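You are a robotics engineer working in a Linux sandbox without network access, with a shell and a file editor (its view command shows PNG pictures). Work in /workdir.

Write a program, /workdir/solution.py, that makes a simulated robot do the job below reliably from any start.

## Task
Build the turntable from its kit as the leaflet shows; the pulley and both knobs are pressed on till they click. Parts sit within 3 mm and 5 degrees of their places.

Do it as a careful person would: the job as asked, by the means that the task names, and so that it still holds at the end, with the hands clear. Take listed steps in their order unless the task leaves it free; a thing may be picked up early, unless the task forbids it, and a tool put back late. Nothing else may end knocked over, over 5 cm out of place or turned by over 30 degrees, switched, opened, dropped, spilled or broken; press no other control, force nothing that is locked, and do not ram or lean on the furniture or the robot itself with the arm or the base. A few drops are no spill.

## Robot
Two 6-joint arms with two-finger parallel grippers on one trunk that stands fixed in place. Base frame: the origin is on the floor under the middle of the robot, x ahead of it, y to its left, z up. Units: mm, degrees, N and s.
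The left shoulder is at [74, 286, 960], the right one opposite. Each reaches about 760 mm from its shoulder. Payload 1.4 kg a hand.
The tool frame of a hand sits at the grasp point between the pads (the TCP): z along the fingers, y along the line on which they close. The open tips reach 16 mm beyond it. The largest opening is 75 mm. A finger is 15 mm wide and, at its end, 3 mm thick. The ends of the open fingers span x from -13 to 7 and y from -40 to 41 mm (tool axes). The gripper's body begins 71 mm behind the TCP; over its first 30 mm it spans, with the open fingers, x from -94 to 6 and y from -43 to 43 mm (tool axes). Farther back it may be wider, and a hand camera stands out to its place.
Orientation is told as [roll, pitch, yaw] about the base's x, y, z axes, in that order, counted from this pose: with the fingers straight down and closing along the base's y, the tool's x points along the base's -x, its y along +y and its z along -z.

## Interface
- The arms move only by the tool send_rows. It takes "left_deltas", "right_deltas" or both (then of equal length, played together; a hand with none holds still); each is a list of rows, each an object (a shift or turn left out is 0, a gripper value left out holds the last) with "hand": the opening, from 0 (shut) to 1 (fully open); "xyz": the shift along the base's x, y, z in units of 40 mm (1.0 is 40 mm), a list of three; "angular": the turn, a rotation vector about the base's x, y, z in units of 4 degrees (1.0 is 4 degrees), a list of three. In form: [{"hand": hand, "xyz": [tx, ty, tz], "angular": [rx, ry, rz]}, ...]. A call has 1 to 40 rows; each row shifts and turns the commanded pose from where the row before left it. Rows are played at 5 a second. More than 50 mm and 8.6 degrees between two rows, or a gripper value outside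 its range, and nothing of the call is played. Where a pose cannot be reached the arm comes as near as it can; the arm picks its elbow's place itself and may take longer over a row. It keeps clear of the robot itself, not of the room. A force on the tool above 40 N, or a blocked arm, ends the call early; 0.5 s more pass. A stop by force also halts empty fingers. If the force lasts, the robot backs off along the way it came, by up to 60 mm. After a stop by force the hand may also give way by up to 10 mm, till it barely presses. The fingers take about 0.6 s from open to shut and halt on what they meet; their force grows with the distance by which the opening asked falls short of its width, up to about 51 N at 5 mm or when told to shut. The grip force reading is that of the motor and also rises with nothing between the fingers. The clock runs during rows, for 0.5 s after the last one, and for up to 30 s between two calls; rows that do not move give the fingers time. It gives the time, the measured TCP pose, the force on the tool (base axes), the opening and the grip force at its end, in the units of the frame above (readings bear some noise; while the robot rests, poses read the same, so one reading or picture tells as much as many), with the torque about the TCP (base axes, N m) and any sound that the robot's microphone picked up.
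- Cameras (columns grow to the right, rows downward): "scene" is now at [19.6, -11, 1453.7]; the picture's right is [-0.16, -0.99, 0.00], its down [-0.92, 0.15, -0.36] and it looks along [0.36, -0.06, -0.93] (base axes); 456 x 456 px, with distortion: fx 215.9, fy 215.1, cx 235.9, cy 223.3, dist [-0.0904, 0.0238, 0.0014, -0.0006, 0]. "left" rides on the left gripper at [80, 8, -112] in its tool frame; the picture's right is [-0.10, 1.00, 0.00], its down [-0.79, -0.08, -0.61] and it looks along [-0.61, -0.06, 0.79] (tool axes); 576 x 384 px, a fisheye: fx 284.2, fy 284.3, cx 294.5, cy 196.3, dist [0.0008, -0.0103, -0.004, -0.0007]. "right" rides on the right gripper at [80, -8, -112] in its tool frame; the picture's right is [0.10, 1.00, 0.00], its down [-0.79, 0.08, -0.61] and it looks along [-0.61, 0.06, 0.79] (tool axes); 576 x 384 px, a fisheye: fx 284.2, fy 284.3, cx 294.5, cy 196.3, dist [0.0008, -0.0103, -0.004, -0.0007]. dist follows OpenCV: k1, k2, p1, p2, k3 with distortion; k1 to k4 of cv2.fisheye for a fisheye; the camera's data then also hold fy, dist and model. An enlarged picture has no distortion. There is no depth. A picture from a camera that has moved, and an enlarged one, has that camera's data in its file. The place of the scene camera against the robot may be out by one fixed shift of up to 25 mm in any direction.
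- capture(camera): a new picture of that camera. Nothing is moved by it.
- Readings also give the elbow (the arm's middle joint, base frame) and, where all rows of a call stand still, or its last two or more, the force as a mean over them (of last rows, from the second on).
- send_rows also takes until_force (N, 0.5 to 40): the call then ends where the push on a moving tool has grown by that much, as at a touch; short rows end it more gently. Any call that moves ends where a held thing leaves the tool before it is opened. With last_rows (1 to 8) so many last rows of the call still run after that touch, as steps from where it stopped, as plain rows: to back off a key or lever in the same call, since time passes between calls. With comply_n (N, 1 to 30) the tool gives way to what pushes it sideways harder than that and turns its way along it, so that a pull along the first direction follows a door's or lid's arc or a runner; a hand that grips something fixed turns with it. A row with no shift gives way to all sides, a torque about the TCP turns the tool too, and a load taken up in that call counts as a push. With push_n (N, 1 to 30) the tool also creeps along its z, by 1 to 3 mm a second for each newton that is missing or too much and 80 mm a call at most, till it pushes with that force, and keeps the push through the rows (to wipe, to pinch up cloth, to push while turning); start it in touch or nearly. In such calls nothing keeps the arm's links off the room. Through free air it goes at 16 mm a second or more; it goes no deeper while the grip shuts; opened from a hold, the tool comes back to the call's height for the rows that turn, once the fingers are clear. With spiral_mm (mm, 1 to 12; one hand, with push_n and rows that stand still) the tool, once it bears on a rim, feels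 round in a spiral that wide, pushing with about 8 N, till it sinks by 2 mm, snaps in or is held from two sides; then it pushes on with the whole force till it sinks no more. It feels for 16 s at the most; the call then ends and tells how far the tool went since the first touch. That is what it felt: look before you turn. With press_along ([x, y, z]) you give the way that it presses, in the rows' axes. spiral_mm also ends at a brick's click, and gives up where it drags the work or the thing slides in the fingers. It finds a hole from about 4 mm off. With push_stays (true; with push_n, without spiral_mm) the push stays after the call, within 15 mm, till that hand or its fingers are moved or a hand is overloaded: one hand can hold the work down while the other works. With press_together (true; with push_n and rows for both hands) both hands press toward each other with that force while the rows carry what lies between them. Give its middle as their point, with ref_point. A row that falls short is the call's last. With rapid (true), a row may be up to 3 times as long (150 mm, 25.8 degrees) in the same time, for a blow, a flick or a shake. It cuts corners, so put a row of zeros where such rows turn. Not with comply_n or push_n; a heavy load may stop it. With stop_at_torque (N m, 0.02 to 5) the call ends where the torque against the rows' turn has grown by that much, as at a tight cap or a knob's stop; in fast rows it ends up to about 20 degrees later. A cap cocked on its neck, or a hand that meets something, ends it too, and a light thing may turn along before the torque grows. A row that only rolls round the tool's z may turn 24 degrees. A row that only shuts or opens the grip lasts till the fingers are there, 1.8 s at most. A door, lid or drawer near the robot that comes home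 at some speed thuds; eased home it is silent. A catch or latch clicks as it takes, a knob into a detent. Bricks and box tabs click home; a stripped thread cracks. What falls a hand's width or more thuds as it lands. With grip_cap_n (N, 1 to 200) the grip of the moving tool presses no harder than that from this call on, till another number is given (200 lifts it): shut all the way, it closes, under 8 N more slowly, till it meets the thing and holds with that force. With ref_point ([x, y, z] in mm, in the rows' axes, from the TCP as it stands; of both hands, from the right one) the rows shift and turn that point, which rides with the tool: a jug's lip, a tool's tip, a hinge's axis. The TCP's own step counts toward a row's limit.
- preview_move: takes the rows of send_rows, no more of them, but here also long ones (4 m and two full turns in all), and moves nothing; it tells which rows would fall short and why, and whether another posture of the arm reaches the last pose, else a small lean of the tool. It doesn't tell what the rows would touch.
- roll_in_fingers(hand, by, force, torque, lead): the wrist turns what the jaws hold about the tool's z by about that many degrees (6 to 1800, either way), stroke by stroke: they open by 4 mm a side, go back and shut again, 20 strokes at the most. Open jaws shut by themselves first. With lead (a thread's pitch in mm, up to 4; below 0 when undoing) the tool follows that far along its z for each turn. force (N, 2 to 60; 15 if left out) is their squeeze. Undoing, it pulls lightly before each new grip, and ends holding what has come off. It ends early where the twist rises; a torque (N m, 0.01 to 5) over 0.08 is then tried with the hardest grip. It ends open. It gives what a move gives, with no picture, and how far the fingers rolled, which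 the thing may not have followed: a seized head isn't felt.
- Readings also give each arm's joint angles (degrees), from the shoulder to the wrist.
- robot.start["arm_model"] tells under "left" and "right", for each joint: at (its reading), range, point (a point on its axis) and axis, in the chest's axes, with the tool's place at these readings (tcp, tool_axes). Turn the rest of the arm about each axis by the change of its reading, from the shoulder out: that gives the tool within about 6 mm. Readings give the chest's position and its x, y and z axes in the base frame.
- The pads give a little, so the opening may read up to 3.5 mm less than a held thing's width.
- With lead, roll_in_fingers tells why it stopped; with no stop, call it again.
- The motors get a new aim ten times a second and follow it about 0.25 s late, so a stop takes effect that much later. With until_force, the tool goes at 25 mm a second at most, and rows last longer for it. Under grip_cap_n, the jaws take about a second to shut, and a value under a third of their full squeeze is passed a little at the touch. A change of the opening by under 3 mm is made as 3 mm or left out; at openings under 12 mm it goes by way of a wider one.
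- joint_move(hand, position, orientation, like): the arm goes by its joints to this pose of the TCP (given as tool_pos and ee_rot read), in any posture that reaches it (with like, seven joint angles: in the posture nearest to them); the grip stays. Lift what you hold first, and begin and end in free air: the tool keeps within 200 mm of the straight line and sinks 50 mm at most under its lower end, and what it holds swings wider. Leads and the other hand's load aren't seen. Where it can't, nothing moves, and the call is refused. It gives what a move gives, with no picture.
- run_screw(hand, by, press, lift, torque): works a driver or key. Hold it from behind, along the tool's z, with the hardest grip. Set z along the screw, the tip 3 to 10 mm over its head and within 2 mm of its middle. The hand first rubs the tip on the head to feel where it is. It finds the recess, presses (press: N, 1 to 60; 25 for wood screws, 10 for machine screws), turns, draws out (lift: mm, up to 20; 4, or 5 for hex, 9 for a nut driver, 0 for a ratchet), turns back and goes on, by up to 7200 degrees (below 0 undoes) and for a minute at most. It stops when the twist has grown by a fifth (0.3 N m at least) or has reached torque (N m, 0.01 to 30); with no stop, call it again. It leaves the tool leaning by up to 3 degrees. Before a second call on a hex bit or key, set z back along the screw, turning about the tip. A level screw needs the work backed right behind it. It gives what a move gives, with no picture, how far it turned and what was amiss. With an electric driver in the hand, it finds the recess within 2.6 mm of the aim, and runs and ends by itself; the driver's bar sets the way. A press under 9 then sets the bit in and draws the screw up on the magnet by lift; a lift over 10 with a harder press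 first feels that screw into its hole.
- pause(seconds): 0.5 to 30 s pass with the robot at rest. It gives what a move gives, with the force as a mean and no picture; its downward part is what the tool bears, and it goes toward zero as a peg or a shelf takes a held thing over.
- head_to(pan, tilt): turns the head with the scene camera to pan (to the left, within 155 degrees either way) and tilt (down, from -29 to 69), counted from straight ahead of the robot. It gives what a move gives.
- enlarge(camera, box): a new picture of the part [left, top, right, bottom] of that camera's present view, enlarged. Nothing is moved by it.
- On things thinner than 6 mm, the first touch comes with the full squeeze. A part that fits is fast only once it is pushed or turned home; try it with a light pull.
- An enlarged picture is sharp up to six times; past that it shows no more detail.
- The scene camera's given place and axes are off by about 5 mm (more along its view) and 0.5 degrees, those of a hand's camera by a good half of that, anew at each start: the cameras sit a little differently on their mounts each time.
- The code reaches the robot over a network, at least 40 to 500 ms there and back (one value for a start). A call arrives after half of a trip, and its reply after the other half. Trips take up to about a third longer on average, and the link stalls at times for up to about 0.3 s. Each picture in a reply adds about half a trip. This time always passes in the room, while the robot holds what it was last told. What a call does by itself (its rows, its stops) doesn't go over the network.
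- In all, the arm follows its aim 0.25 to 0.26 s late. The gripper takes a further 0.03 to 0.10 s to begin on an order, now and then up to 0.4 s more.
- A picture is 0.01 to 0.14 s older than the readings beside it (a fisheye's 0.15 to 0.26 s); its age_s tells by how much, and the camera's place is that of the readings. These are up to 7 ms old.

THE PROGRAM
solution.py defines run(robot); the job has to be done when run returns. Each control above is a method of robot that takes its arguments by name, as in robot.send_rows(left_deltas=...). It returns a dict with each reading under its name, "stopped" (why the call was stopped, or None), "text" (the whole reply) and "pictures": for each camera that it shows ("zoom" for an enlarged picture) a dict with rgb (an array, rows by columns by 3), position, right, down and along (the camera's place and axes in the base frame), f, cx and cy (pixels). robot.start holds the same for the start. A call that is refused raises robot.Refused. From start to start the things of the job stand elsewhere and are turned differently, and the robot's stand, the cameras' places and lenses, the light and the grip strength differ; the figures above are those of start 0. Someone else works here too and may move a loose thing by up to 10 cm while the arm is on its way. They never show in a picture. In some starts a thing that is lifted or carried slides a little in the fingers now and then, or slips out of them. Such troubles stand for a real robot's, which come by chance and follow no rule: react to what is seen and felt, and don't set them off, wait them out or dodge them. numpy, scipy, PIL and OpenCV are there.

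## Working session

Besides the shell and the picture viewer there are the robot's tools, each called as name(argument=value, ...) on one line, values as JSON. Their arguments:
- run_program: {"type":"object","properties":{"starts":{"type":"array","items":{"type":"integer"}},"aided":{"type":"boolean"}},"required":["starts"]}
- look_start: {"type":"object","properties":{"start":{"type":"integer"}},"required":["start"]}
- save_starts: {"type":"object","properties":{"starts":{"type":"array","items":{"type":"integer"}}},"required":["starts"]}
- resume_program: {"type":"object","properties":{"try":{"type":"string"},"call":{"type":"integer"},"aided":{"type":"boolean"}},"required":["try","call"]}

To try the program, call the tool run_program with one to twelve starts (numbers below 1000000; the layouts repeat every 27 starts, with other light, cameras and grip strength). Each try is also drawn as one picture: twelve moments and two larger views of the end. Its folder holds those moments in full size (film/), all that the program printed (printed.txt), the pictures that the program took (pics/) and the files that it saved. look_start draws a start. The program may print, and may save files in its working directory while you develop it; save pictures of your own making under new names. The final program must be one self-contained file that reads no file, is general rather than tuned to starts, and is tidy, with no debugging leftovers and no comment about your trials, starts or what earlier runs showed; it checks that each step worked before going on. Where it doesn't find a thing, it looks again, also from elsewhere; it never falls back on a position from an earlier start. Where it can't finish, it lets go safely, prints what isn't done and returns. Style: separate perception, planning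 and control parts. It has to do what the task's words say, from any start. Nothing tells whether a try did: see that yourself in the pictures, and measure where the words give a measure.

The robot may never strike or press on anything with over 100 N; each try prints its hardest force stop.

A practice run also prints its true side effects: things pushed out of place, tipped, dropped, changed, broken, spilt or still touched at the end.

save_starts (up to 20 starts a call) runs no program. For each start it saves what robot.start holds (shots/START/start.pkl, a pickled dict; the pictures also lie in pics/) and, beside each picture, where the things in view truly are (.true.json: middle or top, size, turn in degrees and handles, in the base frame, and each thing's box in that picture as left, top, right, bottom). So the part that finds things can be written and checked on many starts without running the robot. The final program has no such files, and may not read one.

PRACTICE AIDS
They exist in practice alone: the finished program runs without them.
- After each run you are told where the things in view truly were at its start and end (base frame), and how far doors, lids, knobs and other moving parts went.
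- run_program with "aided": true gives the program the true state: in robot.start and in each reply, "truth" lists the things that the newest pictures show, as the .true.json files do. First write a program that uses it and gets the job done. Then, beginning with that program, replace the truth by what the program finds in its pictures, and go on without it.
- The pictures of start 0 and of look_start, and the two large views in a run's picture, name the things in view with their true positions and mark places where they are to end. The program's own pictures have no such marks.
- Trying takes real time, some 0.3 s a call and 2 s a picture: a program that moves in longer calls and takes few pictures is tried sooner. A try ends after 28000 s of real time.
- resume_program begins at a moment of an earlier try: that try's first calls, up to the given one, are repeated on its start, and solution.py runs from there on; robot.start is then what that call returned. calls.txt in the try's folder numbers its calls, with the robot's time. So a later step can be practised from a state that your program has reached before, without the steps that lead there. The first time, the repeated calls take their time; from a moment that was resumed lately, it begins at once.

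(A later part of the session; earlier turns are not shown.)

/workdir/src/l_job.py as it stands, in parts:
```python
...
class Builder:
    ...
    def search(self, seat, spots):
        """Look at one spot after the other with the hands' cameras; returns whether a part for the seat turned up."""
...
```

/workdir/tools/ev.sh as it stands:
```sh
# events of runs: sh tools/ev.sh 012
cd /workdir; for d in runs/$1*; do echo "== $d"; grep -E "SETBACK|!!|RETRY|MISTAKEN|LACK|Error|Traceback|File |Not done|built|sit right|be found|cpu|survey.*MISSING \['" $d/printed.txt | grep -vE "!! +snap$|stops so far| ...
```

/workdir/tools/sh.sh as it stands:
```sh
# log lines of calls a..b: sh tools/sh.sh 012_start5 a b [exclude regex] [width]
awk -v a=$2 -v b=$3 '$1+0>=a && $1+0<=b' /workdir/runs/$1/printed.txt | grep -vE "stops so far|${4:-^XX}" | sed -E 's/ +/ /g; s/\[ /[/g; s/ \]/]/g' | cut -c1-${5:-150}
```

run_program(starts=[69,70,71,72,73,74,75,76,77,78,81,82])

```text
start 69: the program ran to its end; ended at 988 s after 641 calls; force stops 0; side effects: none; picture: runs/023_start69/film.png
truly, at the start (base frame, mm): turntable plinth middle [465.0, -50.0, 797.0], turned -90.0 degrees; brass bearing middle [538.0, -431.0, 774.0], turned -179.0 degrees; steel spindle middle [524.0, -231.0, 793.0], turned 5.0 degrees; spoked platter middle [395.0, 250.0, 766.0], turned -90.0 degrees; cork mat middle [637.0, 281.0, 766.0], turned -89.0 degrees; record weight middle [370.0, -417.0, 772.0], turned -92.0 degrees; blue motor middle [425.0, -352.0, 782.0], turned -2.0 degrees; idler wheel middle [489.0, -383.0, 764.0], turned -12.0 degrees; arm pillar middle [626.0, -61.0, 796.0], turned -13.0 degrees; arm rest middle [500.0, -320.0, 793.0], turned -90.0 degrees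; tone arm middle [586.0, -353.0, 771.0], turned 0.0 degrees; counterweight ring middle [306.0, -256.0, 766.0], turned 41.0 degrees; cream knob middle [309.0, -388.0, 767.0], turned 20.0 degrees; cream knob middle [344.0, -480.0, 767.0], turned -29.0 degrees; turntable kit board middle [485.0, -50.0, 766.0], turned -90.0 degrees
truly, at the end (base frame, mm): turntable plinth middle [465.0, -50.0, 797.0], turned -90.0 degrees; steel spindle middle [453.0, -15.0, 823.0], turned 26.0 degrees; spoked platter middle [453.0, -16.0, 822.0], turned -90.0 degrees; cork mat middle [454.0, -16.0, 836.0], turned -128.0 degrees; record weight middle [454.0, -15.0, 857.0], turned -31.0 degrees; blue motor middle [550.0, 60.0, 804.0], turned 7.0 degrees; idler wheel middle [525.0, 57.0, 822.0], turned 38.0 degrees; arm pillar middle [527.0, -158.0, 818.0], turned -22.0 degrees; arm rest middle [445.0, -158.0, 815.0], turned -90.0 degrees; tone arm middle [464.0, -164.0, 845.0], turned -90.0 degrees; counterweight ring middle [559.0, -158.0, 846.0], turned 12.0 degrees; brass pulley middle [550.0, 60.0, 823.0], turned -152.0 degrees; cream knob middle [373.0, -122.0, 809.0], turned 81.0 degrees; cream knob middle [373.0, 78.0, 809.0], turned 161.0 degrees

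start 70: the program ran to its end; ended at 932 s after 658 calls; force stops 0; side effects: none; picture: runs/023_start70/film.png
truly, at the start (base frame, mm): turntable plinth middle [415.0, 50.0, 797.0], turned -90.0 degrees; brass bearing middle [342.0, -149.0, 774.0], turned -36.0 degrees; steel spindle middle [283.0, -275.0, 793.0], turned 140.0 degrees; spoked platter middle [345.0, 350.0, 766.0], turned -90.0 degrees; cork mat middle [578.0, 371.0, 766.0], turned -106.0 degrees; record weight middle [440.0, -312.0, 772.0], turned 76.0 degrees; blue motor middle [253.0, -44.0, 782.0], turned 108.0 degrees; idler wheel middle [384.0, -246.0, 764.0], turned 90.0 degrees; arm pillar middle [472.0, -177.0, 796.0], turned 87.0 degrees; arm rest middle [450.0, -220.0, 793.0], turned -90.0 degrees; tone arm middle [536.0, -253.0, 771.0], turned 0.0 degrees; counterweight ring middle [586.0, -306.0, 766.0], turned 100.0 degrees; brass pulley middle [590.0, -260.0, 767.0], turned -25.0 degrees; cream knob middle [314.0, -409.0, 762.0], turned 174.0 degrees; cream knob middle [593.0, -188.0, 767.0], turned -164.0 degrees; turntable kit board middle [435.0, 50.0, 766.0], turned -90.0 degrees
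truly, at the end (base frame, mm): turntable plinth middle [415.0, 50.0, 797.0], turned -90.0 degrees; steel spindle middle [403.0, 86.0, 823.0], turned 79.0 degrees; spoked platter middle [403.0, 86.0, 822.0], turned -90.0 degrees; cork mat middle [403.0, 86.0, 836.0], turned 24.0 degrees; record weight middle [402.0, 86.0, 857.0], turned 147.0 degrees; blue motor middle [500.0, 160.0, 804.0], turned 156.0 degrees; idler wheel middle [475.0, 158.0, 822.0], turned 151.0 degrees; arm pillar middle [477.0, -57.0, 818.0], turned 117.0 degrees; arm rest middle [395.0, -58.0, 815.0], turned -90.0 degrees; tone arm middle [413.0, -64.0, 845.0], turned -89.0 degrees; counterweight ring middle [507.0, -57.0, 846.0], turned 61.0 degrees; brass pulley middle [500.0, 160.0, 823.0], turned -79.0 degrees; cream knob middle [323.0, -22.0, 809.0], turned -15.0 degrees; cream knob middle [323.0, 178.0, 809.0], turned -135.0 degrees

start 71: the program ran to its end; ended at 984 s after 756 calls; force stops 0; side effects: none; picture: runs/023_start71/film.png
truly, at the start (base frame, mm): turntable plinth middle [495.0, 82.0, 797.0], turned 84.0 degrees; brass bearing middle [497.0, -231.0, 774.0], turned -132.0 degrees; steel spindle middle [581.0, -265.0, 793.0], turned 88.0 degrees; spoked platter middle [443.0, 408.0, 766.0], turned 172.0 degrees; cork mat middle [704.0, 400.0, 766.0], turned -176.0 degrees; record weight middle [367.0, -359.0, 772.0], turned -54.0 degrees; blue motor middle [673.0, -85.0, 782.0], turned -56.0 degrees; idler wheel middle [648.0, -394.0, 763.0], turned 81.0 degrees; arm pillar middle [395.0, -266.0, 796.0], turned 54.0 degrees; arm rest middle [550.0, -220.0, 793.0], turned -90.0 degrees; tone arm middle [636.0, -253.0, 771.0], turned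 0.0 degrees; counterweight ring middle [358.0, -133.0, 766.0], turned 50.0 degrees; brass pulley middle [454.0, -162.0, 767.0], turned 103.0 degrees; cream knob middle [444.0, -354.0, 767.0], turned 37.0 degrees; cream knob middle [501.0, -285.0, 767.0], turned -30.0 degrees; turntable kit board middle [535.0, 50.0, 766.0], turned -90.0 degrees
truly, at the end (base frame, mm): turntable plinth middle [495.0, 82.0, 797.0], turned 84.0 degrees; spoked platter middle [504.0, 46.0, 822.0], turned -96.0 degrees; cork mat middle [505.0, 46.0, 836.0], turned 138.0 degrees; record weight middle [505.0, 46.0, 857.0], turned -20.0 degrees; blue motor middle [401.0, -18.0, 804.0], turned -53.0 degrees; idler wheel middle [425.0, -18.0, 822.0], turned 148.0 degrees; arm pillar middle [445.0, 196.0, 818.0], turned 68.0 degrees; arm rest middle [526.0, 188.0, 815.0], turned -96.0 degrees; tone arm middle [508.0, 195.0, 845.0], turned 84.0 degrees; counterweight ring middle [414.0, 198.0, 846.0], turned 124.0 degrees; brass pulley middle [401.0, -18.0, 823.0], turned 83.0 degrees; cream knob middle [574.0, -54.0, 809.0], turned 61.0 degrees; cream knob middle [594.0, 145.0, 809.0], turned 24.0 degrees

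start 72: the program ran to its end; ended at 1030 s after 713 calls; force stops 0; side effects: none; picture: runs/023_start72/film.png
truly, at the start (base frame, mm): turntable plinth middle [465.0, -100.0, 797.0], turned -90.0 degrees; brass bearing middle [401.0, -444.0, 774.0], turned 60.0 degrees; steel spindle middle [373.0, -545.0, 784.0], turned 102.0 degrees; spoked platter middle [395.0, 200.0, 766.0], turned -90.0 degrees; cork mat middle [637.0, 192.0, 766.0], turned -43.0 degrees; record weight middle [308.0, -521.0, 772.0], turned 43.0 degrees; blue motor middle [384.0, -287.0, 782.0], turned 92.0 degrees; idler wheel middle [301.0, -276.0, 764.0], turned -25.0 degrees; arm pillar middle [719.0, -426.0, 764.0], turned -94.0 degrees; arm rest middle [500.0, -370.0, 793.0], turned -90.0 degrees; tone arm middle [586.0, -403.0, 771.0], turned 0.0 degrees; counterweight ring middle [471.0, -433.0, 766.0], turned -73.0 degrees; cream knob middle [453.0, -530.0, 767.0], turned -92.0 degrees; cream knob middle [409.0, -366.0, 767.0], turned -147.0 degrees; turntable kit board middle [485.0, -100.0, 766.0], turned -90.0 degrees
truly, at the end (base frame, mm): turntable plinth middle [465.0, -100.0, 797.0], turned -90.0 degrees; steel spindle middle [453.0, -66.0, 823.0], turned 169.0 degrees; spoked platter middle [453.0, -66.0, 822.0], turned -90.0 degrees; cork mat middle [453.0, -66.0, 836.0], turned -82.0 degrees; record weight middle [453.0, -65.0, 857.0], turned 114.0 degrees; blue motor middle [550.0, 10.0, 804.0], turned 101.0 degrees; idler wheel middle [525.0, 8.0, 822.0], turned -65.0 degrees; arm pillar middle [527.0, -208.0, 818.0], turned -39.0 degrees; arm rest middle [445.0, -208.0, 815.0], turned -90.0 degrees; tone arm middle [463.0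, -213.0, 845.0], turned -91.0 degrees; counterweight ring middle [557.0, -208.0, 846.0], turned -102.0 degrees; brass pulley middle [550.0, 10.0, 823.0], turned 124.0 degrees; cream knob middle [373.0, 28.0, 809.0], turned -2.0 degrees; cream knob middle [373.0, -172.0, 809.0], turned -177.0 degrees

start 73: the program ran to its end; ended at 1284 s after 829 calls; force stops 0; side effects: none; picture: runs/023_start73/film.png
truly, at the start (base frame, mm): turntable plinth middle [411.0, -40.0, 797.0], turned -90.0 degrees; brass bearing middle [246.0, -213.0, 774.0], turned 9.0 degrees; steel spindle middle [588.0, -383.0, 793.0], turned -50.0 degrees; spoked platter middle [340.0, 240.0, 766.0], turned 20.0 degrees; cork mat middle [573.0, 292.0, 766.0], turned -103.0 degrees; record weight middle [362.0, -399.0, 772.0], turned 119.0 degrees; blue motor middle [533.0, -527.0, 766.0], turned -9.0 degrees; idler wheel middle [588.0, -303.0, 764.0], turned 77.0 degrees; arm pillar middle [561.0, 29.0, 796.0], turned -97.0 degrees; arm rest middle [444.0, -311.0, 793.0], turned -90.0 degrees; tone arm middle [530.0, -344.0, 771.0], turned 0.0 degrees; counterweight ring middle [295.0, -419.0, 766.0], turned 155.0 degrees; brass pulley middle [584.0, -136.0, 767.0], turned 97.0 degrees; cream knob middle [323.0, -473.0, 767.0], turned 35.0 degrees; cream knob middle [578.0, -196.0, 767.0], turned 18.0 degrees; turntable kit board middle [431.0, -41.0, 766.0], turned -90.0 degrees
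truly, at the end (base frame, mm): turntable plinth middle [411.0, -40.0, 797.0], turned -90.0 degrees; steel spindle middle [400.0, -6.0, 823.0], turned 0.0 degrees; spoked platter middle [400.0, -6.0, 822.0], turned -90.0 degrees; cork mat middle [399.0, -6.0, 836.0], turned -135.0 degrees; record weight middle [400.0, -6.0, 857.0], turned 179.0 degrees; blue motor middle [496.0, 69.0, 804.0], turned 95.0 degrees; idler wheel middle [471.0, 66.0, 822.0], turned 67.0 degrees; arm pillar middle [472.0, -148.0, 818.0], turned -80.0 degrees; arm rest middle [390.0, -148.0, 815.0], turned -90.0 degrees; tone arm middle [409.0, -154.0, 845.0], turned -90.0 degrees; counterweight ring middle [503.0, -148.0, 846.0], turned 114.0 degrees; brass pulley middle [496.0, 69.0, 823.0], turned 87.0 degrees; cream knob middle [320.0, 88.0, 809.0], turned 95.0 degrees; cream knob middle [318.0, -112.0, 809.0], turned 49.0 degrees

start 74: the program ran to its end; ended at 995 s after 724 calls; force stops 0; side effects: none; picture: runs/023_start74/film.png
truly, at the start (base frame, mm): turntable plinth middle [483.0, 136.0, 797.0], turned -97.0 degrees; brass bearing middle [437.0, -222.0, 774.0], turned 156.0 degrees; steel spindle middle [394.0, -333.0, 793.0], turned 98.0 degrees; spoked platter middle [395.0, 400.0, 766.0], turned -90.0 degrees; cork mat middle [637.0, 438.0, 766.0], turned -58.0 degrees; record weight middle [355.0, -250.0, 772.0], turned -90.0 degrees; blue motor middle [486.0, -327.0, 782.0], turned 165.0 degrees; idler wheel middle [286.0, -216.0, 761.0], turned -97.0 degrees; arm pillar middle [365.0, -108.0, 796.0], turned -170.0 degrees; arm rest middle [500.0, -170.0, 793.0], turned -90.0 degrees; tone arm middle [586.0, -203.0, 771.0],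 turned 0.0 degrees; counterweight ring middle [288.0, -270.0, 763.0], turned 109.0 degrees; brass pulley middle [318.0, -360.0, 758.0], turned 175.0 degrees; cream knob middle [286.0, -105.0, 763.0], turned 129.0 degrees; cream knob middle [684.0, -195.0, 763.0], turned 176.0 degrees; turntable kit board middle [485.0, 100.0, 766.0], turned -90.0 degrees
truly, at the end (base frame, mm): turntable plinth middle [483.0, 136.0, 797.0], turned -97.0 degrees; spoked platter middle [476.0, 172.0, 822.0], turned 172.0 degrees; cork mat middle [476.0, 172.0, 836.0], turned -87.0 degrees; record weight middle [477.0, 172.0, 857.0], turned -47.0 degrees; blue motor middle [581.0, 234.0, 804.0], turned -143.0 degrees; idler wheel middle [556.0, 235.0, 822.0], turned 35.0 degrees; arm pillar middle [530.0, 21.0, 818.0], turned -138.0 degrees; arm rest middle [449.0, 32.0, 815.0], turned -97.0 degrees; tone arm middle [467.0, 24.0, 845.0], turned -99.0 degrees; counterweight ring middle [561.0, 16.0, 846.0], turned -128.0 degrees; brass pulley middle [581.0, 234.0, 823.0], turned -95.0 degrees; cream knob middle [408.0, 275.0, 809.0], turned -75.0 degrees; cream knob middle [383.0, 76.0, 809.0], turned -172.0 degrees

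start 75: the program ran to its end; ended at 1040 s after 698 calls; force stops 0; side effects: none; picture: runs/023_start75/film.png
truly, at the start (base frame, mm): turntable plinth middle [392.0, 38.0, 797.0], turned -93.0 degrees; brass bearing middle [642.0, -158.0, 774.0], turned 150.0 degrees; steel spindle middle [331.0, -240.0, 770.0], turned -106.0 degrees; spoked platter middle [387.0, 369.0, 766.0], turned 178.0 degrees; cork mat middle [650.0, 302.0, 766.0], turned -120.0 degrees; record weight middle [496.0, -355.0, 772.0], turned 116.0 degrees; blue motor middle [359.0, -336.0, 782.0], turned 176.0 degrees; idler wheel middle [323.0, -445.0, 763.0], turned -30.0 degrees; arm pillar middle [631.0, -68.0, 796.0], turned -64.0 degrees; arm rest middle [500.0, -270.0, 793.0], turned -90.0 degrees; tone arm middle [586.0, -303.0, 771.0], turned 0.0 degrees; counterweight ring middle [561.0, -448.0, 762.0], turned 124.0 degrees; brass pulley middle [662.0, -309.0, 767.0], turned 3.0 degrees; cream knob middle [511.0, -145.0, 767.0], turned 100.0 degrees; cream knob middle [302.0, -161.0, 767.0], turned 165.0 degrees
truly, at the end (base frame, mm): turntable plinth middle [392.0, 38.0, 797.0], turned -93.0 degrees; steel spindle middle [382.0, 74.0, 823.0], turned -18.0 degrees; spoked platter middle [383.0, 73.0, 822.0], turned 178.0 degrees; cork mat middle [383.0, 73.0, 836.0], turned -163.0 degrees; record weight middle [383.0, 74.0, 857.0], turned -176.0 degrees; blue motor middle [482.0, 144.0, 804.0], turned 153.0 degrees; idler wheel middle [457.0, 142.0, 822.0], turned 63.0 degrees; arm pillar middle [449.0, -72.0, 818.0], turned -57.0 degrees; arm rest middle [367.0, -68.0, 815.0], turned -93.0 degrees; tone arm middle [386.0, -76.0, 845.0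], turned -92.0 degrees; counterweight ring middle [480.0, -72.0, 846.0], turned 176.0 degrees; brass pulley middle [482.0, 144.0, 823.0], turned -20.0 degrees; cream knob middle [297.0, -30.0, 809.0], turned 158.0 degrees; cream knob middle [306.0, 170.0, 809.0], turned -58.0 degrees

start 76: the program ran to its end; ended at 1098 s after 320 calls; force stops 0; side effects: kitdeck motor on the floor; picture: runs/023_start76/film.png
truly, at the start (base frame, mm): turntable plinth middle [412.0, -4.0, 797.0], turned -90.0 degrees; brass bearing middle [582.0, -273.0, 774.0], turned -88.0 degrees; steel spindle middle [277.0, -166.0, 770.0], turned -100.0 degrees; spoked platter middle [341.0, 296.0, 766.0], turned -90.0 degrees; cork mat middle [552.0, 317.0, 766.0], turned 148.0 degrees; record weight middle [281.0, -369.0, 772.0], turned 82.0 degrees; blue motor middle [385.0, -403.0, 782.0], turned -121.0 degrees; idler wheel middle [612.0, -354.0, 764.0], turned 117.0 degrees; arm pillar middle [561.0, -93.0, 796.0], turned 118.0 degrees; arm rest middle [449.0, -274.0, 793.0], turned -90.0 degrees; tone arm middle [535.0, -306.0, 771.0], turned 0.0 degrees; counterweight ring middle [565.0, -146.0, 766.0], turned 30.0 degrees; brass pulley middle [248.0, -260.0, 767.0], turned -165.0 degrees; cream knob middle [304.0, -428.0, 767.0], turned -43.0 degrees; cream knob middle [369.0, -334.0, 767.0], turned 145.0 degrees; turntable kit board middle [432.0, -4.0, 766.0], turned -90.0 degrees
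truly, at the end (base frame, mm): turntable plinth middle [412.0, -4.0, 797.0], turned -90.0 degrees; brass bearing middle [401.0, 31.0, 796.0], turned -37.0 degrees; steel spindle middle [277.0, -166.0, 770.0], turned -100.0 degrees; spoked platter middle [341.0, 296.0, 766.0], turned -90.0 degrees; cork mat middle [552.0, 317.0, 766.0], turned 148.0 degrees; record weight middle [281.0, -369.0, 772.0], turned 82.0 degrees; blue motor middle [216.0, -690.0, 16.0], turned -50.0 degrees; idler wheel middle [612.0, -354.0, 764.0], turned 117.0 degrees; arm pillar middle [561.0, -93.0, 796.0], turned 118.0 degrees; arm rest middle [449.0, -274.0, 793.0], turned -90.0 degrees; tone arm middle [535.0, -306.0, 771.0], turned 0.0 degrees; counterweight ring middle [565.0, -146.0, 766.0], turned 30.0 degrees; brass pulley middle [248.0, -260.0, 767.0], turned -165.0 degrees; cream knob middle [304.0, -428.0, 767.0], turned -43.0 degrees; cream knob middle [369.0, -334.0, 767.0], turned 145.0 degrees

start 77: the program ran to its end; ended at 856 s after 700 calls; force stops 0; side effects: none; picture: runs/023_start77/film.png
truly, at the start (base frame, mm): turntable plinth middle [455.0, 52.0, 797.0], turned -10.0 degrees; brass bearing middle [323.0, -423.0, 774.0], turned -130.0 degrees; steel spindle middle [456.0, -216.0, 793.0], turned 12.0 degrees; spoked platter middle [395.0, 300.0, 766.0], turned -90.0 degrees; cork mat middle [634.0, 329.0, 766.0], turned -14.0 degrees; record weight middle [447.0, -347.0, 772.0], turned -156.0 degrees; blue motor middle [313.0, -219.0, 782.0], turned -178.0 degrees; idler wheel middle [483.0, -153.0, 764.0], turned -30.0 degrees; arm pillar middle [439.0, -417.0, 796.0], turned 176.0 degrees; arm rest middle [500.0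, -270.0, 793.0], turned -90.0 degrees; tone arm middle [586.0, -303.0, 771.0], turned 0.0 degrees; counterweight ring middle [335.0, -150.0, 766.0], turned -136.0 degrees; brass pulley middle [379.0, -434.0, 767.0], turned 130.0 degrees; cream knob middle [463.0, -285.0, 767.0], turned -98.0 degrees; cream knob middle [407.0, -159.0, 767.0], turned 118.0 degrees; turntable kit board middle [485.0, 0.0, 766.0], turned -90.0 degrees
truly, at the end (base frame, mm): turntable plinth middle [455.0, 52.0, 797.0], turned -10.0 degrees; spoked platter middle [419.0, 46.0, 822.0], turned 169.0 degrees; cork mat middle [419.0, 46.0, 836.0], turned -55.0 degrees; record weight middle [418.0, 46.0, 857.0], turned -101.0 degrees; blue motor middle [362.0, 155.0, 804.0], turned -138.0 degrees; idler wheel middle [360.0, 130.0, 822.0], turned -10.0 degrees; arm pillar middle [572.0, 94.0, 818.0], turned 165.0 degrees; arm rest middle [558.0, 13.0, 815.0], turned -10.0 degrees; tone arm middle [568.0, 31.0, 845.0], turned -10.0 degrees; counterweight ring middle [579.0, 124.0, 846.0], turned 32.0 degrees; brass pulley middle [362.0, 155.0, 823.0], turned 164.0 degrees; cream knob middle [510.0, -51.0, 809.0], turned -88.0 degrees; cream knob middle [313.0, -16.0, 809.0], turned 159.0 degrees

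start 78: the program ran to its end; ended at 999 s after 743 calls; force stops 0; side effects: none; picture: runs/023_start78/film.png
truly, at the start (base frame, mm): turntable plinth middle [515.0, 50.0, 797.0], turned -90.0 degrees; brass bearing middle [378.0, -375.0, 774.0], turned -137.0 degrees; steel spindle middle [369.0, -187.0, 793.0], turned -120.0 degrees; spoked platter middle [445.0, 350.0, 766.0], turned -90.0 degrees; cork mat middle [700.0, 382.0, 766.0], turned -140.0 degrees; record weight middle [339.0, -94.0, 771.0], turned 15.0 degrees; blue motor middle [486.0, -276.0, 782.0], turned 141.0 degrees; idler wheel middle [380.0, -285.0, 764.0], turned -150.0 degrees; arm pillar middle [371.0, -27.0, 796.0], turned -95.0 degrees; arm rest middle [550.0, -220.0, 793.0], turned -90.0 degrees; tone arm middle [636.0, -253.0, 771.0], turned 0.0 degrees; counterweight ring middle [430.0, -382.0, 766.0], turned -103.0 degrees; cream knob middle [556.0, -399.0, 763.0], turned -76.0 degrees; cream knob middle [466.0, -141.0, 767.0], turned 49.0 degrees; turntable kit board middle [535.0, 50.0, 766.0], turned -90.0 degrees
truly, at the end (base frame, mm): turntable plinth middle [515.0, 50.0, 797.0], turned -90.0 degrees; spoked platter middle [503.0, 85.0, 822.0], turned 0.0 degrees; cork mat middle [504.0, 85.0, 836.0], turned 170.0 degrees; record weight middle [504.0, 84.0, 857.0], turned 140.0 degrees; idler wheel middle [575.0, 157.0, 822.0], turned -79.0 degrees; arm pillar middle [577.0, -58.0, 818.0], turned -74.0 degrees; arm rest middle [495.0, -57.0, 815.0], turned -90.0 degrees; tone arm middle [514.0, -64.0, 845.0], turned -89.0 degrees; counterweight ring middle [608.0, -57.0, 846.0], turned -104.0 degrees; brass pulley middle [600.0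, 160.0, 823.0], turned 161.0 degrees; cream knob middle [423.0, 178.0, 809.0], turned 72.0 degrees; cream knob middle [423.0, -22.0, 809.0], turned 60.0 degrees

start 81: the program ran to its end; ended at 851 s after 715 calls; force stops 0; side effects: none; picture: runs/023_start81/film.png
truly, at the start (base frame, mm): turntable plinth middle [415.0, -50.0, 797.0], turned -90.0 degrees; brass bearing middle [266.0, -79.0, 774.0], turned 109.0 degrees; steel spindle middle [363.0, -488.0, 793.0], turned -41.0 degrees; spoked platter middle [345.0, 250.0, 766.0], turned -90.0 degrees; cork mat middle [597.0, 272.0, 766.0], turned -176.0 degrees; record weight middle [303.0, -277.0, 772.0], turned 92.0 degrees; blue motor middle [593.0, -129.0, 782.0], turned 33.0 degrees; idler wheel middle [470.0, -474.0, 764.0], turned 28.0 degrees; arm pillar middle [358.0, -238.0, 796.0], turned 12.0 degrees; arm rest middle [450.0, -320.0, 793.0], turned -90.0 degrees; tone arm middle [536.0, -353.0, 771.0], turned 0.0 degrees; counterweight ring middle [591.0, -256.0, 766.0], turned 155.0 degrees; brass pulley middle [409.0, -369.0, 767.0], turned -46.0 degrees; cream knob middle [251.0, -184.0, 767.0], turned -123.0 degrees; cream knob middle [488.0, -344.0, 767.0], turned -62.0 degrees; turntable kit board middle [435.0, -50.0, 766.0], turned -90.0 degrees
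truly, at the end (base frame, mm): turntable plinth middle [415.0, -50.0, 797.0], turned -90.0 degrees; steel spindle middle [402.0, -16.0, 823.0], turned -10.0 degrees; spoked platter middle [402.0, -16.0, 822.0], turned -180.0 degrees; cork mat middle [403.0, -16.0, 836.0], turned 125.0 degrees; record weight middle [402.0, -16.0, 857.0], turned 62.0 degrees; blue motor middle [500.0, 60.0, 804.0], turned 24.0 degrees; idler wheel middle [475.0, 57.0, 822.0], turned 68.0 degrees; arm pillar middle [477.0, -158.0, 818.0], turned 63.0 degrees; arm rest middle [395.0, -158.0, 815.0], turned -90.0 degrees; tone arm middle [413.0, -165.0, 845.0], turned -89.0 degrees; counterweight ring middle [508.0, -157.0, 846.0], turned 125.0 degrees; brass pulley middle [500.0, 60.0, 823.0], turned 23.0 degrees; cream knob middle [323.0, 78.0, 809.0], turned -112.0 degrees; cream knob middle [323.0, -122.0, 809.0], turned -42.0 degrees

start 82: the program ran to its end; ended at 1032 s after 744 calls; force stops 0; side effects: none; picture: runs/023_start82/film.png
truly, at the start (base frame, mm): turntable plinth middle [515.0, 83.0, 797.0], turned 6.0 degrees; brass bearing middle [442.0, -90.0, 774.0], turned -65.0 degrees; steel spindle middle [487.0, -276.0, 793.0], turned -51.0 degrees; spoked platter middle [445.0, 350.0, 766.0], turned -90.0 degrees; cork mat middle [712.0, 319.0, 766.0], turned -175.0 degrees; record weight middle [380.0, -327.0, 772.0], turned 135.0 degrees; blue motor middle [545.0, -268.0, 782.0], turned 166.0 degrees; idler wheel middle [687.0, -321.0, 764.0], turned 0.0 degrees; arm pillar middle [529.0, -88.0, 796.0], turned -110.0 degrees; arm rest middle [550.0, -220.0, 793.0], turned -90.0 degrees; tone arm middle [617.0, -238.0, 771.0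], turned 170.0 degrees; counterweight ring middle [627.0, -400.0, 762.0], turned -123.0 degrees; brass pulley middle [382.0, -384.0, 767.0], turned 154.0 degrees; cream knob middle [379.0, -89.0, 767.0], turned 147.0 degrees; cream knob middle [372.0, -195.0, 767.0], turned -7.0 degrees; turntable kit board middle [535.0, 50.0, 766.0], turned -90.0 degrees
truly, at the end (base frame, mm): turntable plinth middle [515.0, 83.0, 797.0], turned 6.0 degrees; spoked platter middle [482.0, 66.0, 822.0], turned -174.0 degrees; cork mat middle [483.0, 66.0, 836.0], turned 152.0 degrees; record weight middle [483.0, 67.0, 857.0], turned 172.0 degrees; blue motor middle [397.0, 155.0, 804.0], turned 162.0 degrees; idler wheel middle [402.0, 131.0, 822.0], turned 76.0 degrees; arm pillar middle [616.0, 156.0, 818.0], turned -125.0 degrees; arm rest middle [625.0, 75.0, 815.0], turned 8.0 degrees; tone arm middle [628.0, 94.0, 845.0], turned 5.0 degrees; counterweight ring middle [615.0, 187.0, 846.0], turned -33.0 degrees; brass pulley middle [397.0, 155.0, 823.0], turned -160.0 degrees; cream knob middle [398.0, -23.0, 809.0], turned -176.0 degrees; cream knob middle [597.0, 0.0, 809.0], turned 39.0 degrees
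```

```bash
cd /workdir; sh tools/ev.sh 023 110 9; sh tools/sh.sh 023_start76 70 135 'zzz' 150
```

```text
== runs/023_start69
371x583 !! stopped in row 6 (left hand): the held thing left the tool; the commanded p
372x585 SETBACK the mat slipped out of the fingers
The turntable is built.
641x988 cpu 102
== runs/023_start70
518x748 RETRY pillar
The turntable is built.
658x932 cpu 115
== runs/023_start71
210x251 RETRY pulley
The turntable is built.
756x984 cpu 133
== runs/023_start72
125x188 RETRY motor
585x840 SETBACK the tone arm isn't where it was seen
The turntable is built.
713x1030 cpu 131
== runs/023_start73
384x559 !! stopped in row 6 (left hand): the held thing left the tool; the commanded p
385x560 SETBACK the platter slipped out of the fingers
461x684 !! stopped in row 4 (left hand): the held thing left the tool; the commanded p
462x686 SETBACK the mat slipped out of the fingers
576x848 !! stopped in row 7 (right hand): the held thing left the tool; the commanded 
577x850 SETBACK the right hand ran into something
581x871 SETBACK the right hand didn't get where it was to go
665x1035 SETBACK the pillar isn't where it was set down
The turntable is built.
== runs/023_start74
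The turntable is built.
724x995 cpu 153
== runs/023_start75
2x 141 226 SETBACK the spindle is no longer where it was
183x315 SETBACK the spindle isn't where it was seen
The turntable is built.
698x1040 cpu 181
== runs/023_start76
93x148 !! stopped in row 13 (right hand): the held thing left the tool; the commanded thud
94x150 !! thud, thud
94x150 SETBACK the motor slipped out of the fingers
108x158 survey MISSING ['motor']
motor: can't be found
Not done: motor, spindle, pulley, tone knob, volume knob, idler, platter, mat, rest, pillar, tone arm, weight,
320x1098 cpu 267
== runs/023_start77
535x635 SETBACK the weight is no longer where it was
560x667 !! stopped in row 7 (right hand): the held thing left the tool; the commanded 
561x668 SETBACK the weight slipped out of the fingers
640x765 !! stopped in row 8 (left hand): the held thing left the tool; the commanded p thud
641x766 SETBACK the ring slipped out of the fingers
642x768 travel LACK 6.6 ring False 150 [-164.3 -125.6 172. ]
The turntable is built.
700x856 cpu 127
== runs/023_start78
337x470 SETBACK the knob isn't where it was seen
The turntable is built.
743x998 cpu 138
== runs/023_start81
2x 14 11 survey MISSING ['knob']
288x385 SETBACK the knob isn't where it was seen
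522x658 RETRY rest
The turntable is built.
715x851 cpu 139
== runs/023_start82
The turntable is built.
744x1032 cpu 139
 70 116 loc #56 0.61,0.61/699 [-33.5 34.1 60.9] d [-0. 1.3 0.3] 0.4 F [0.2 -0.4 8.] gap 30.2
 71 116 held #58 0.87,0.85/312 [11.3 0.2 37.5] ax[-19.9 -0.2] at [-31.9 35.3 21.8] t0.4
 75 122 loc #60 0.64,0.64/801 [-31. 35.1 86.] d [-0. -1. -1.2] 0.2 F [0.2 0.8 -0.4] gap 48.1
 76 122 check bearing True #62 0.89/399 [0.7 -0.1 0.] 0.5
 76 122 leg motor right [17.2 0. 34.1] ax[-35. 0.] lean 35 cost 5.5 b 0 0.1s
 78 130 loc #63 0.59,0.59/690 [-52.8 -401.1 80.7] d [0.9 1.1 1.4] 0.3 F [0.3 -0.3 0.1] gap 60.3
 79 130 track True #66 0.82,0.77/351 [-50. -398.9 0.] t0.0 free [-49.6 -398.4 -0.9] t0.6
 79 130 kinds motor 0.63 knob 0.20
 79 130 inspect True #65 0.82,0.82,0.77/351 motor [-50. -398.9 0.] t0.0
 79 130 leg motor right [17.2 0. 34.1] ax[-35. 0.] lean 35 cost 5.2 b 0 0.1s
 81 134 loc #68 0.62,0.62/566 [-53.7 -401.3 50.] d [0.2 0. 0.1] 0.1 F [0.2 0. -0.3] gap 60.3
 82 134 track True #70 0.75,0.68/526 [-50.1 -398.7 0.] t0.0 free [-49.7 -398.3 -0.6] t0.6
 84 137 loc #72 0.60,0.60/503 [-54.5 -401.2 38.8] d [0.1 0.9 0.4] 0.1 F [-0.4 -0.2 -0.5] gap 60.3
 85 137 track True #74 0.71,0.65/534 [-50.3 -398.8 0.] t0.0 free [-49.8 -398.3 -0.4] t0.1
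 87 139 loc #76 0.62,0.62/501 [-55. -401.7 38.1] d [-0. 0.2 -0.2] 0.1 F [-0.7 0.1 0.7] gap 60.3
 88 139 track True #78 0.68,0.66/534 [-50.2 -398.6 0.] t0.0 free [-49.9 -398.3 -0.3] t0.3
 89 142 grip 30.7 57.4 [17.7 0. 34.4] ax[-35.2 -0.1]
 91 144 loc #80 0.60,0.60/676 [-55.7 -401.6 60.9] d [-0.1 -0.6 -0.3] 0.1 F [-0.1 0.5 -2.2] gap 30.7
 92 144 held #82 0.75,0.75/480 [17. 0.1 34.8] ax[-35.6 0.1] at [-51.2 -397.5 22.6] t0.6
 92 144 next [65. 110. 22.] t0.0 lean 36 True 0.0s
 93 148 !! stopped in row 13 (right hand): the held thing left the tool; the commanded thud
 94 150 !! thud, thud
 94 150 SETBACK the motor slipped out of the fingers
 108 158 survey True 15s [-20. -0. 0.] t0.0 -90.0 mat [121 320 8] t0 0.89; platter [-90 300 7] t0 0.82; idler [178 -351 6] t1 0.85; ring [132 -143 7] 
 110 183 loc #84 0.72,0.72/453 [-17.2 -414.3 187.6] d [0.4 -1.5 1.3] 0.3 F [0.8 -1.2 -0.5] gap 13.9
 111 183 SEARCH [30.9 -337.2 0.] 4s MISSING ['motor']
 114 200 loc #86 0.72,0.72/732 [5.1 -84.4 153.3] d [0.8 -0.9 0.7] 0.3 F [0.4 0.3 -0.6] gap 13.9
 115 200 SEARCH [106. -87. 26.] 4s MISSING ['motor']
 119 223 loc #88 0.71,0.71/999 [67.9 33.6 173.8] d [0.9 1.2 0.8] 0.4 F [-0.7 -0.3 0.2] gap 75.1
 120 223 SEARCH [118. 93. 26.] 4s MISSING ['motor']
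 123 244 loc #90 0.67,0.67/793 [15.5 -274.7 209.5] d [0.4 -1.2 0.9] 0.2 F [-0.9 -0.3 0.6] gap 13.9
 124 244 SEARCH [34. -231. 26.] 4s MISSING ['motor']
 126 255 loc #92 0.62,0.62/1081 [-83.3 -142. 217.5] d [0.4 -0.5 0.6] 0.4 F [-1.9 -0.6 -0.8] gap 13.9
 127 255 SEARCH [-74. -99. 26.] 4s MISSING ['motor']
 130 271 loc #94 0.71,0.71/385 [-82.9 300.8 198.3] d [1.4 0.6 1.5] 0.3 F [-0.1 -1.1 0.5] gap 75.1
 131 271 SEARCH [-44. 333. 6.] 3s MISSING ['motor']
 134 288 loc #96 0.71,0.71/483 [86.7 -292.5 209.] d [-0.1 0.4 -0.5] 0.2 F [2. 0.2 0.5] gap 13.9
 135 288 SEARCH [142. -327. 6.] 3s MISSING ['motor']
```

```bash
cd /workdir; cat > tools/slips.py <<'E'
import pickle,re,glob,sys
import numpy as np
np.set_printoptions(precision=0,suppress=True)
for f in sorted(glob.glob('runs/*/log.pkl')):
    try: L=pickle.load(open(f,'rb'))
    except Exception as e: continue
    L=L[0] if isinstance(L,tuple) else L
    if isinstance(L,dict): continue
    last=L[0][2]; P=open(f.replace('log.pkl','printed.txt')).read()
    for i,e in enumerate(L):
        n,k,r=e[:3]
        if n=='send_rows' and 'left the tool' in (r.get('stopped') or ''):
            side=[s for s in('left','right') if s+'_deltas' in k][0]
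            row=int(re.search(r'row (\d+)',r['stopped'])[1]); R=np.array([x.get('xyz',[0,0,0]) for x in k[side+'_deltas']])*40
            m=re.search(r'\n *(%d|%d) +\d+ SETBACK (.*)'%(i,i+1),P)
            print(f[5:17],i,(m[2][:22] if m else '?'),'row %d/%d'%(row,len(R)),'from',np.array(last[side+'_tool_pos']),'at',np.array(r[side+'_tool_pos']),'v',R[max(row-3,0)]*5,r.get('heard',''),L[i+1][2].get('heard',''))
        if 'left_tool_pos' in r: last=r
E
python tools/slips.py
```

```text
012_start10/ 144 the motor slipped out  row 4/19 from [445. 455. 815.] at [447. 454. 859.] v [  0.   0. 112.]  
012_start10/ 861 the pillar slipped out row 8/39 from [ 405. -333.  800.] at [ 403. -330.  882.] v [ 2.  2. -2.] thud 
013_start10/ 170 the pulley slipped out row 18/32 from [ 525. -360.  807.] at [629. -96. 882.] v [ 32. 163.   1.] thud 
014_start10/ 687 the weight slipped out row 6/31 from [ 345. -371.  811.] at [ 346. -372.  900.] v [ -0.   0. 111.] thud 
014_start13/ 209 the spindle slipped ou row 6/6 from [273. 107. 780.] at [273. 107. 803.] v [ 1.  0. 30.]  
014_start2/l 547 the platter slipped ou row 7/7 from [424. 353. 778.] at [423. 353. 801.] v [ 0.  1. 23.]  
014_start2/l 580 the platter slipped ou row 8/21 from [424. 353. 804.] at [432. 342. 909.] v [ 0.  0. 35.]  
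016_start28/ 377 the platter slipped ou row 3/25 from [472. 350. 800.] at [471. 350. 847.] v [-1.  1. 31.]  
020_start53/ 302 the knob slipped out o row 5/37 from [ 406. -295.  801.] at [ 405. -295.  884.] v [ -1.  -0. 133.]  
021_start56/ 185 the pulley slipped out row 16/23 from [ 295. -166.  807.] at [512.  68. 878.] v [110. 155.  -2.]  
021_start57/ 449 the mat slipped out of row 8/22 from [679. 309. 819.] at [682. 302. 927.] v [ 2.  0. 35.] thud 
021_start66/ 49 the bearing slipped ou row 11/17 from [ 395. -227.  818.] at [498. -96. 876.] v [ 88. 141.   3.]  
022_start68/ 884 the weight slipped out row 6/28 from [ 317. -314.  809.] at [ 316. -312.  905.] v [ -1.  -1. 129.]  
023_start69/ 371 the mat slipped out of row 6/23 from [636. 282. 810.] at [624. 281. 912.] v [-15.   0. 130.]  
023_start73/ 384 the platter slipped ou row 6/6 from [367. 249. 777.] at [366. 249. 801.] v [ 1.  1. 31.]  
023_start73/ 461 the mat slipped out of row 4/23 from [571. 293. 805.] at [557. 293. 878.] v [-19.  -0.  93.]  
023_start73/ 576 the right hand ran int row 7/7 from [560.  39. 816.] at [561.  40. 843.] v [ 0.  1. 23.]  
023_start76/ 93 the motor slipped out  row 13/34 from [ 383. -401.  816.] at [ 465. -342.  901.] v [66. 51.  8.] thud thud, thud
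023_start77/ 560 the weight slipped out row 7/7 from [ 409. -270.  791.] at [ 409. -270.  814.] v [-0. -0. 23.]  
023_start77/ 640 the ring slipped out o row 8/40 from [ 336. -145.  803.] at [ 328. -127.  946.] v [ -7.  15. 120.] thud 
```

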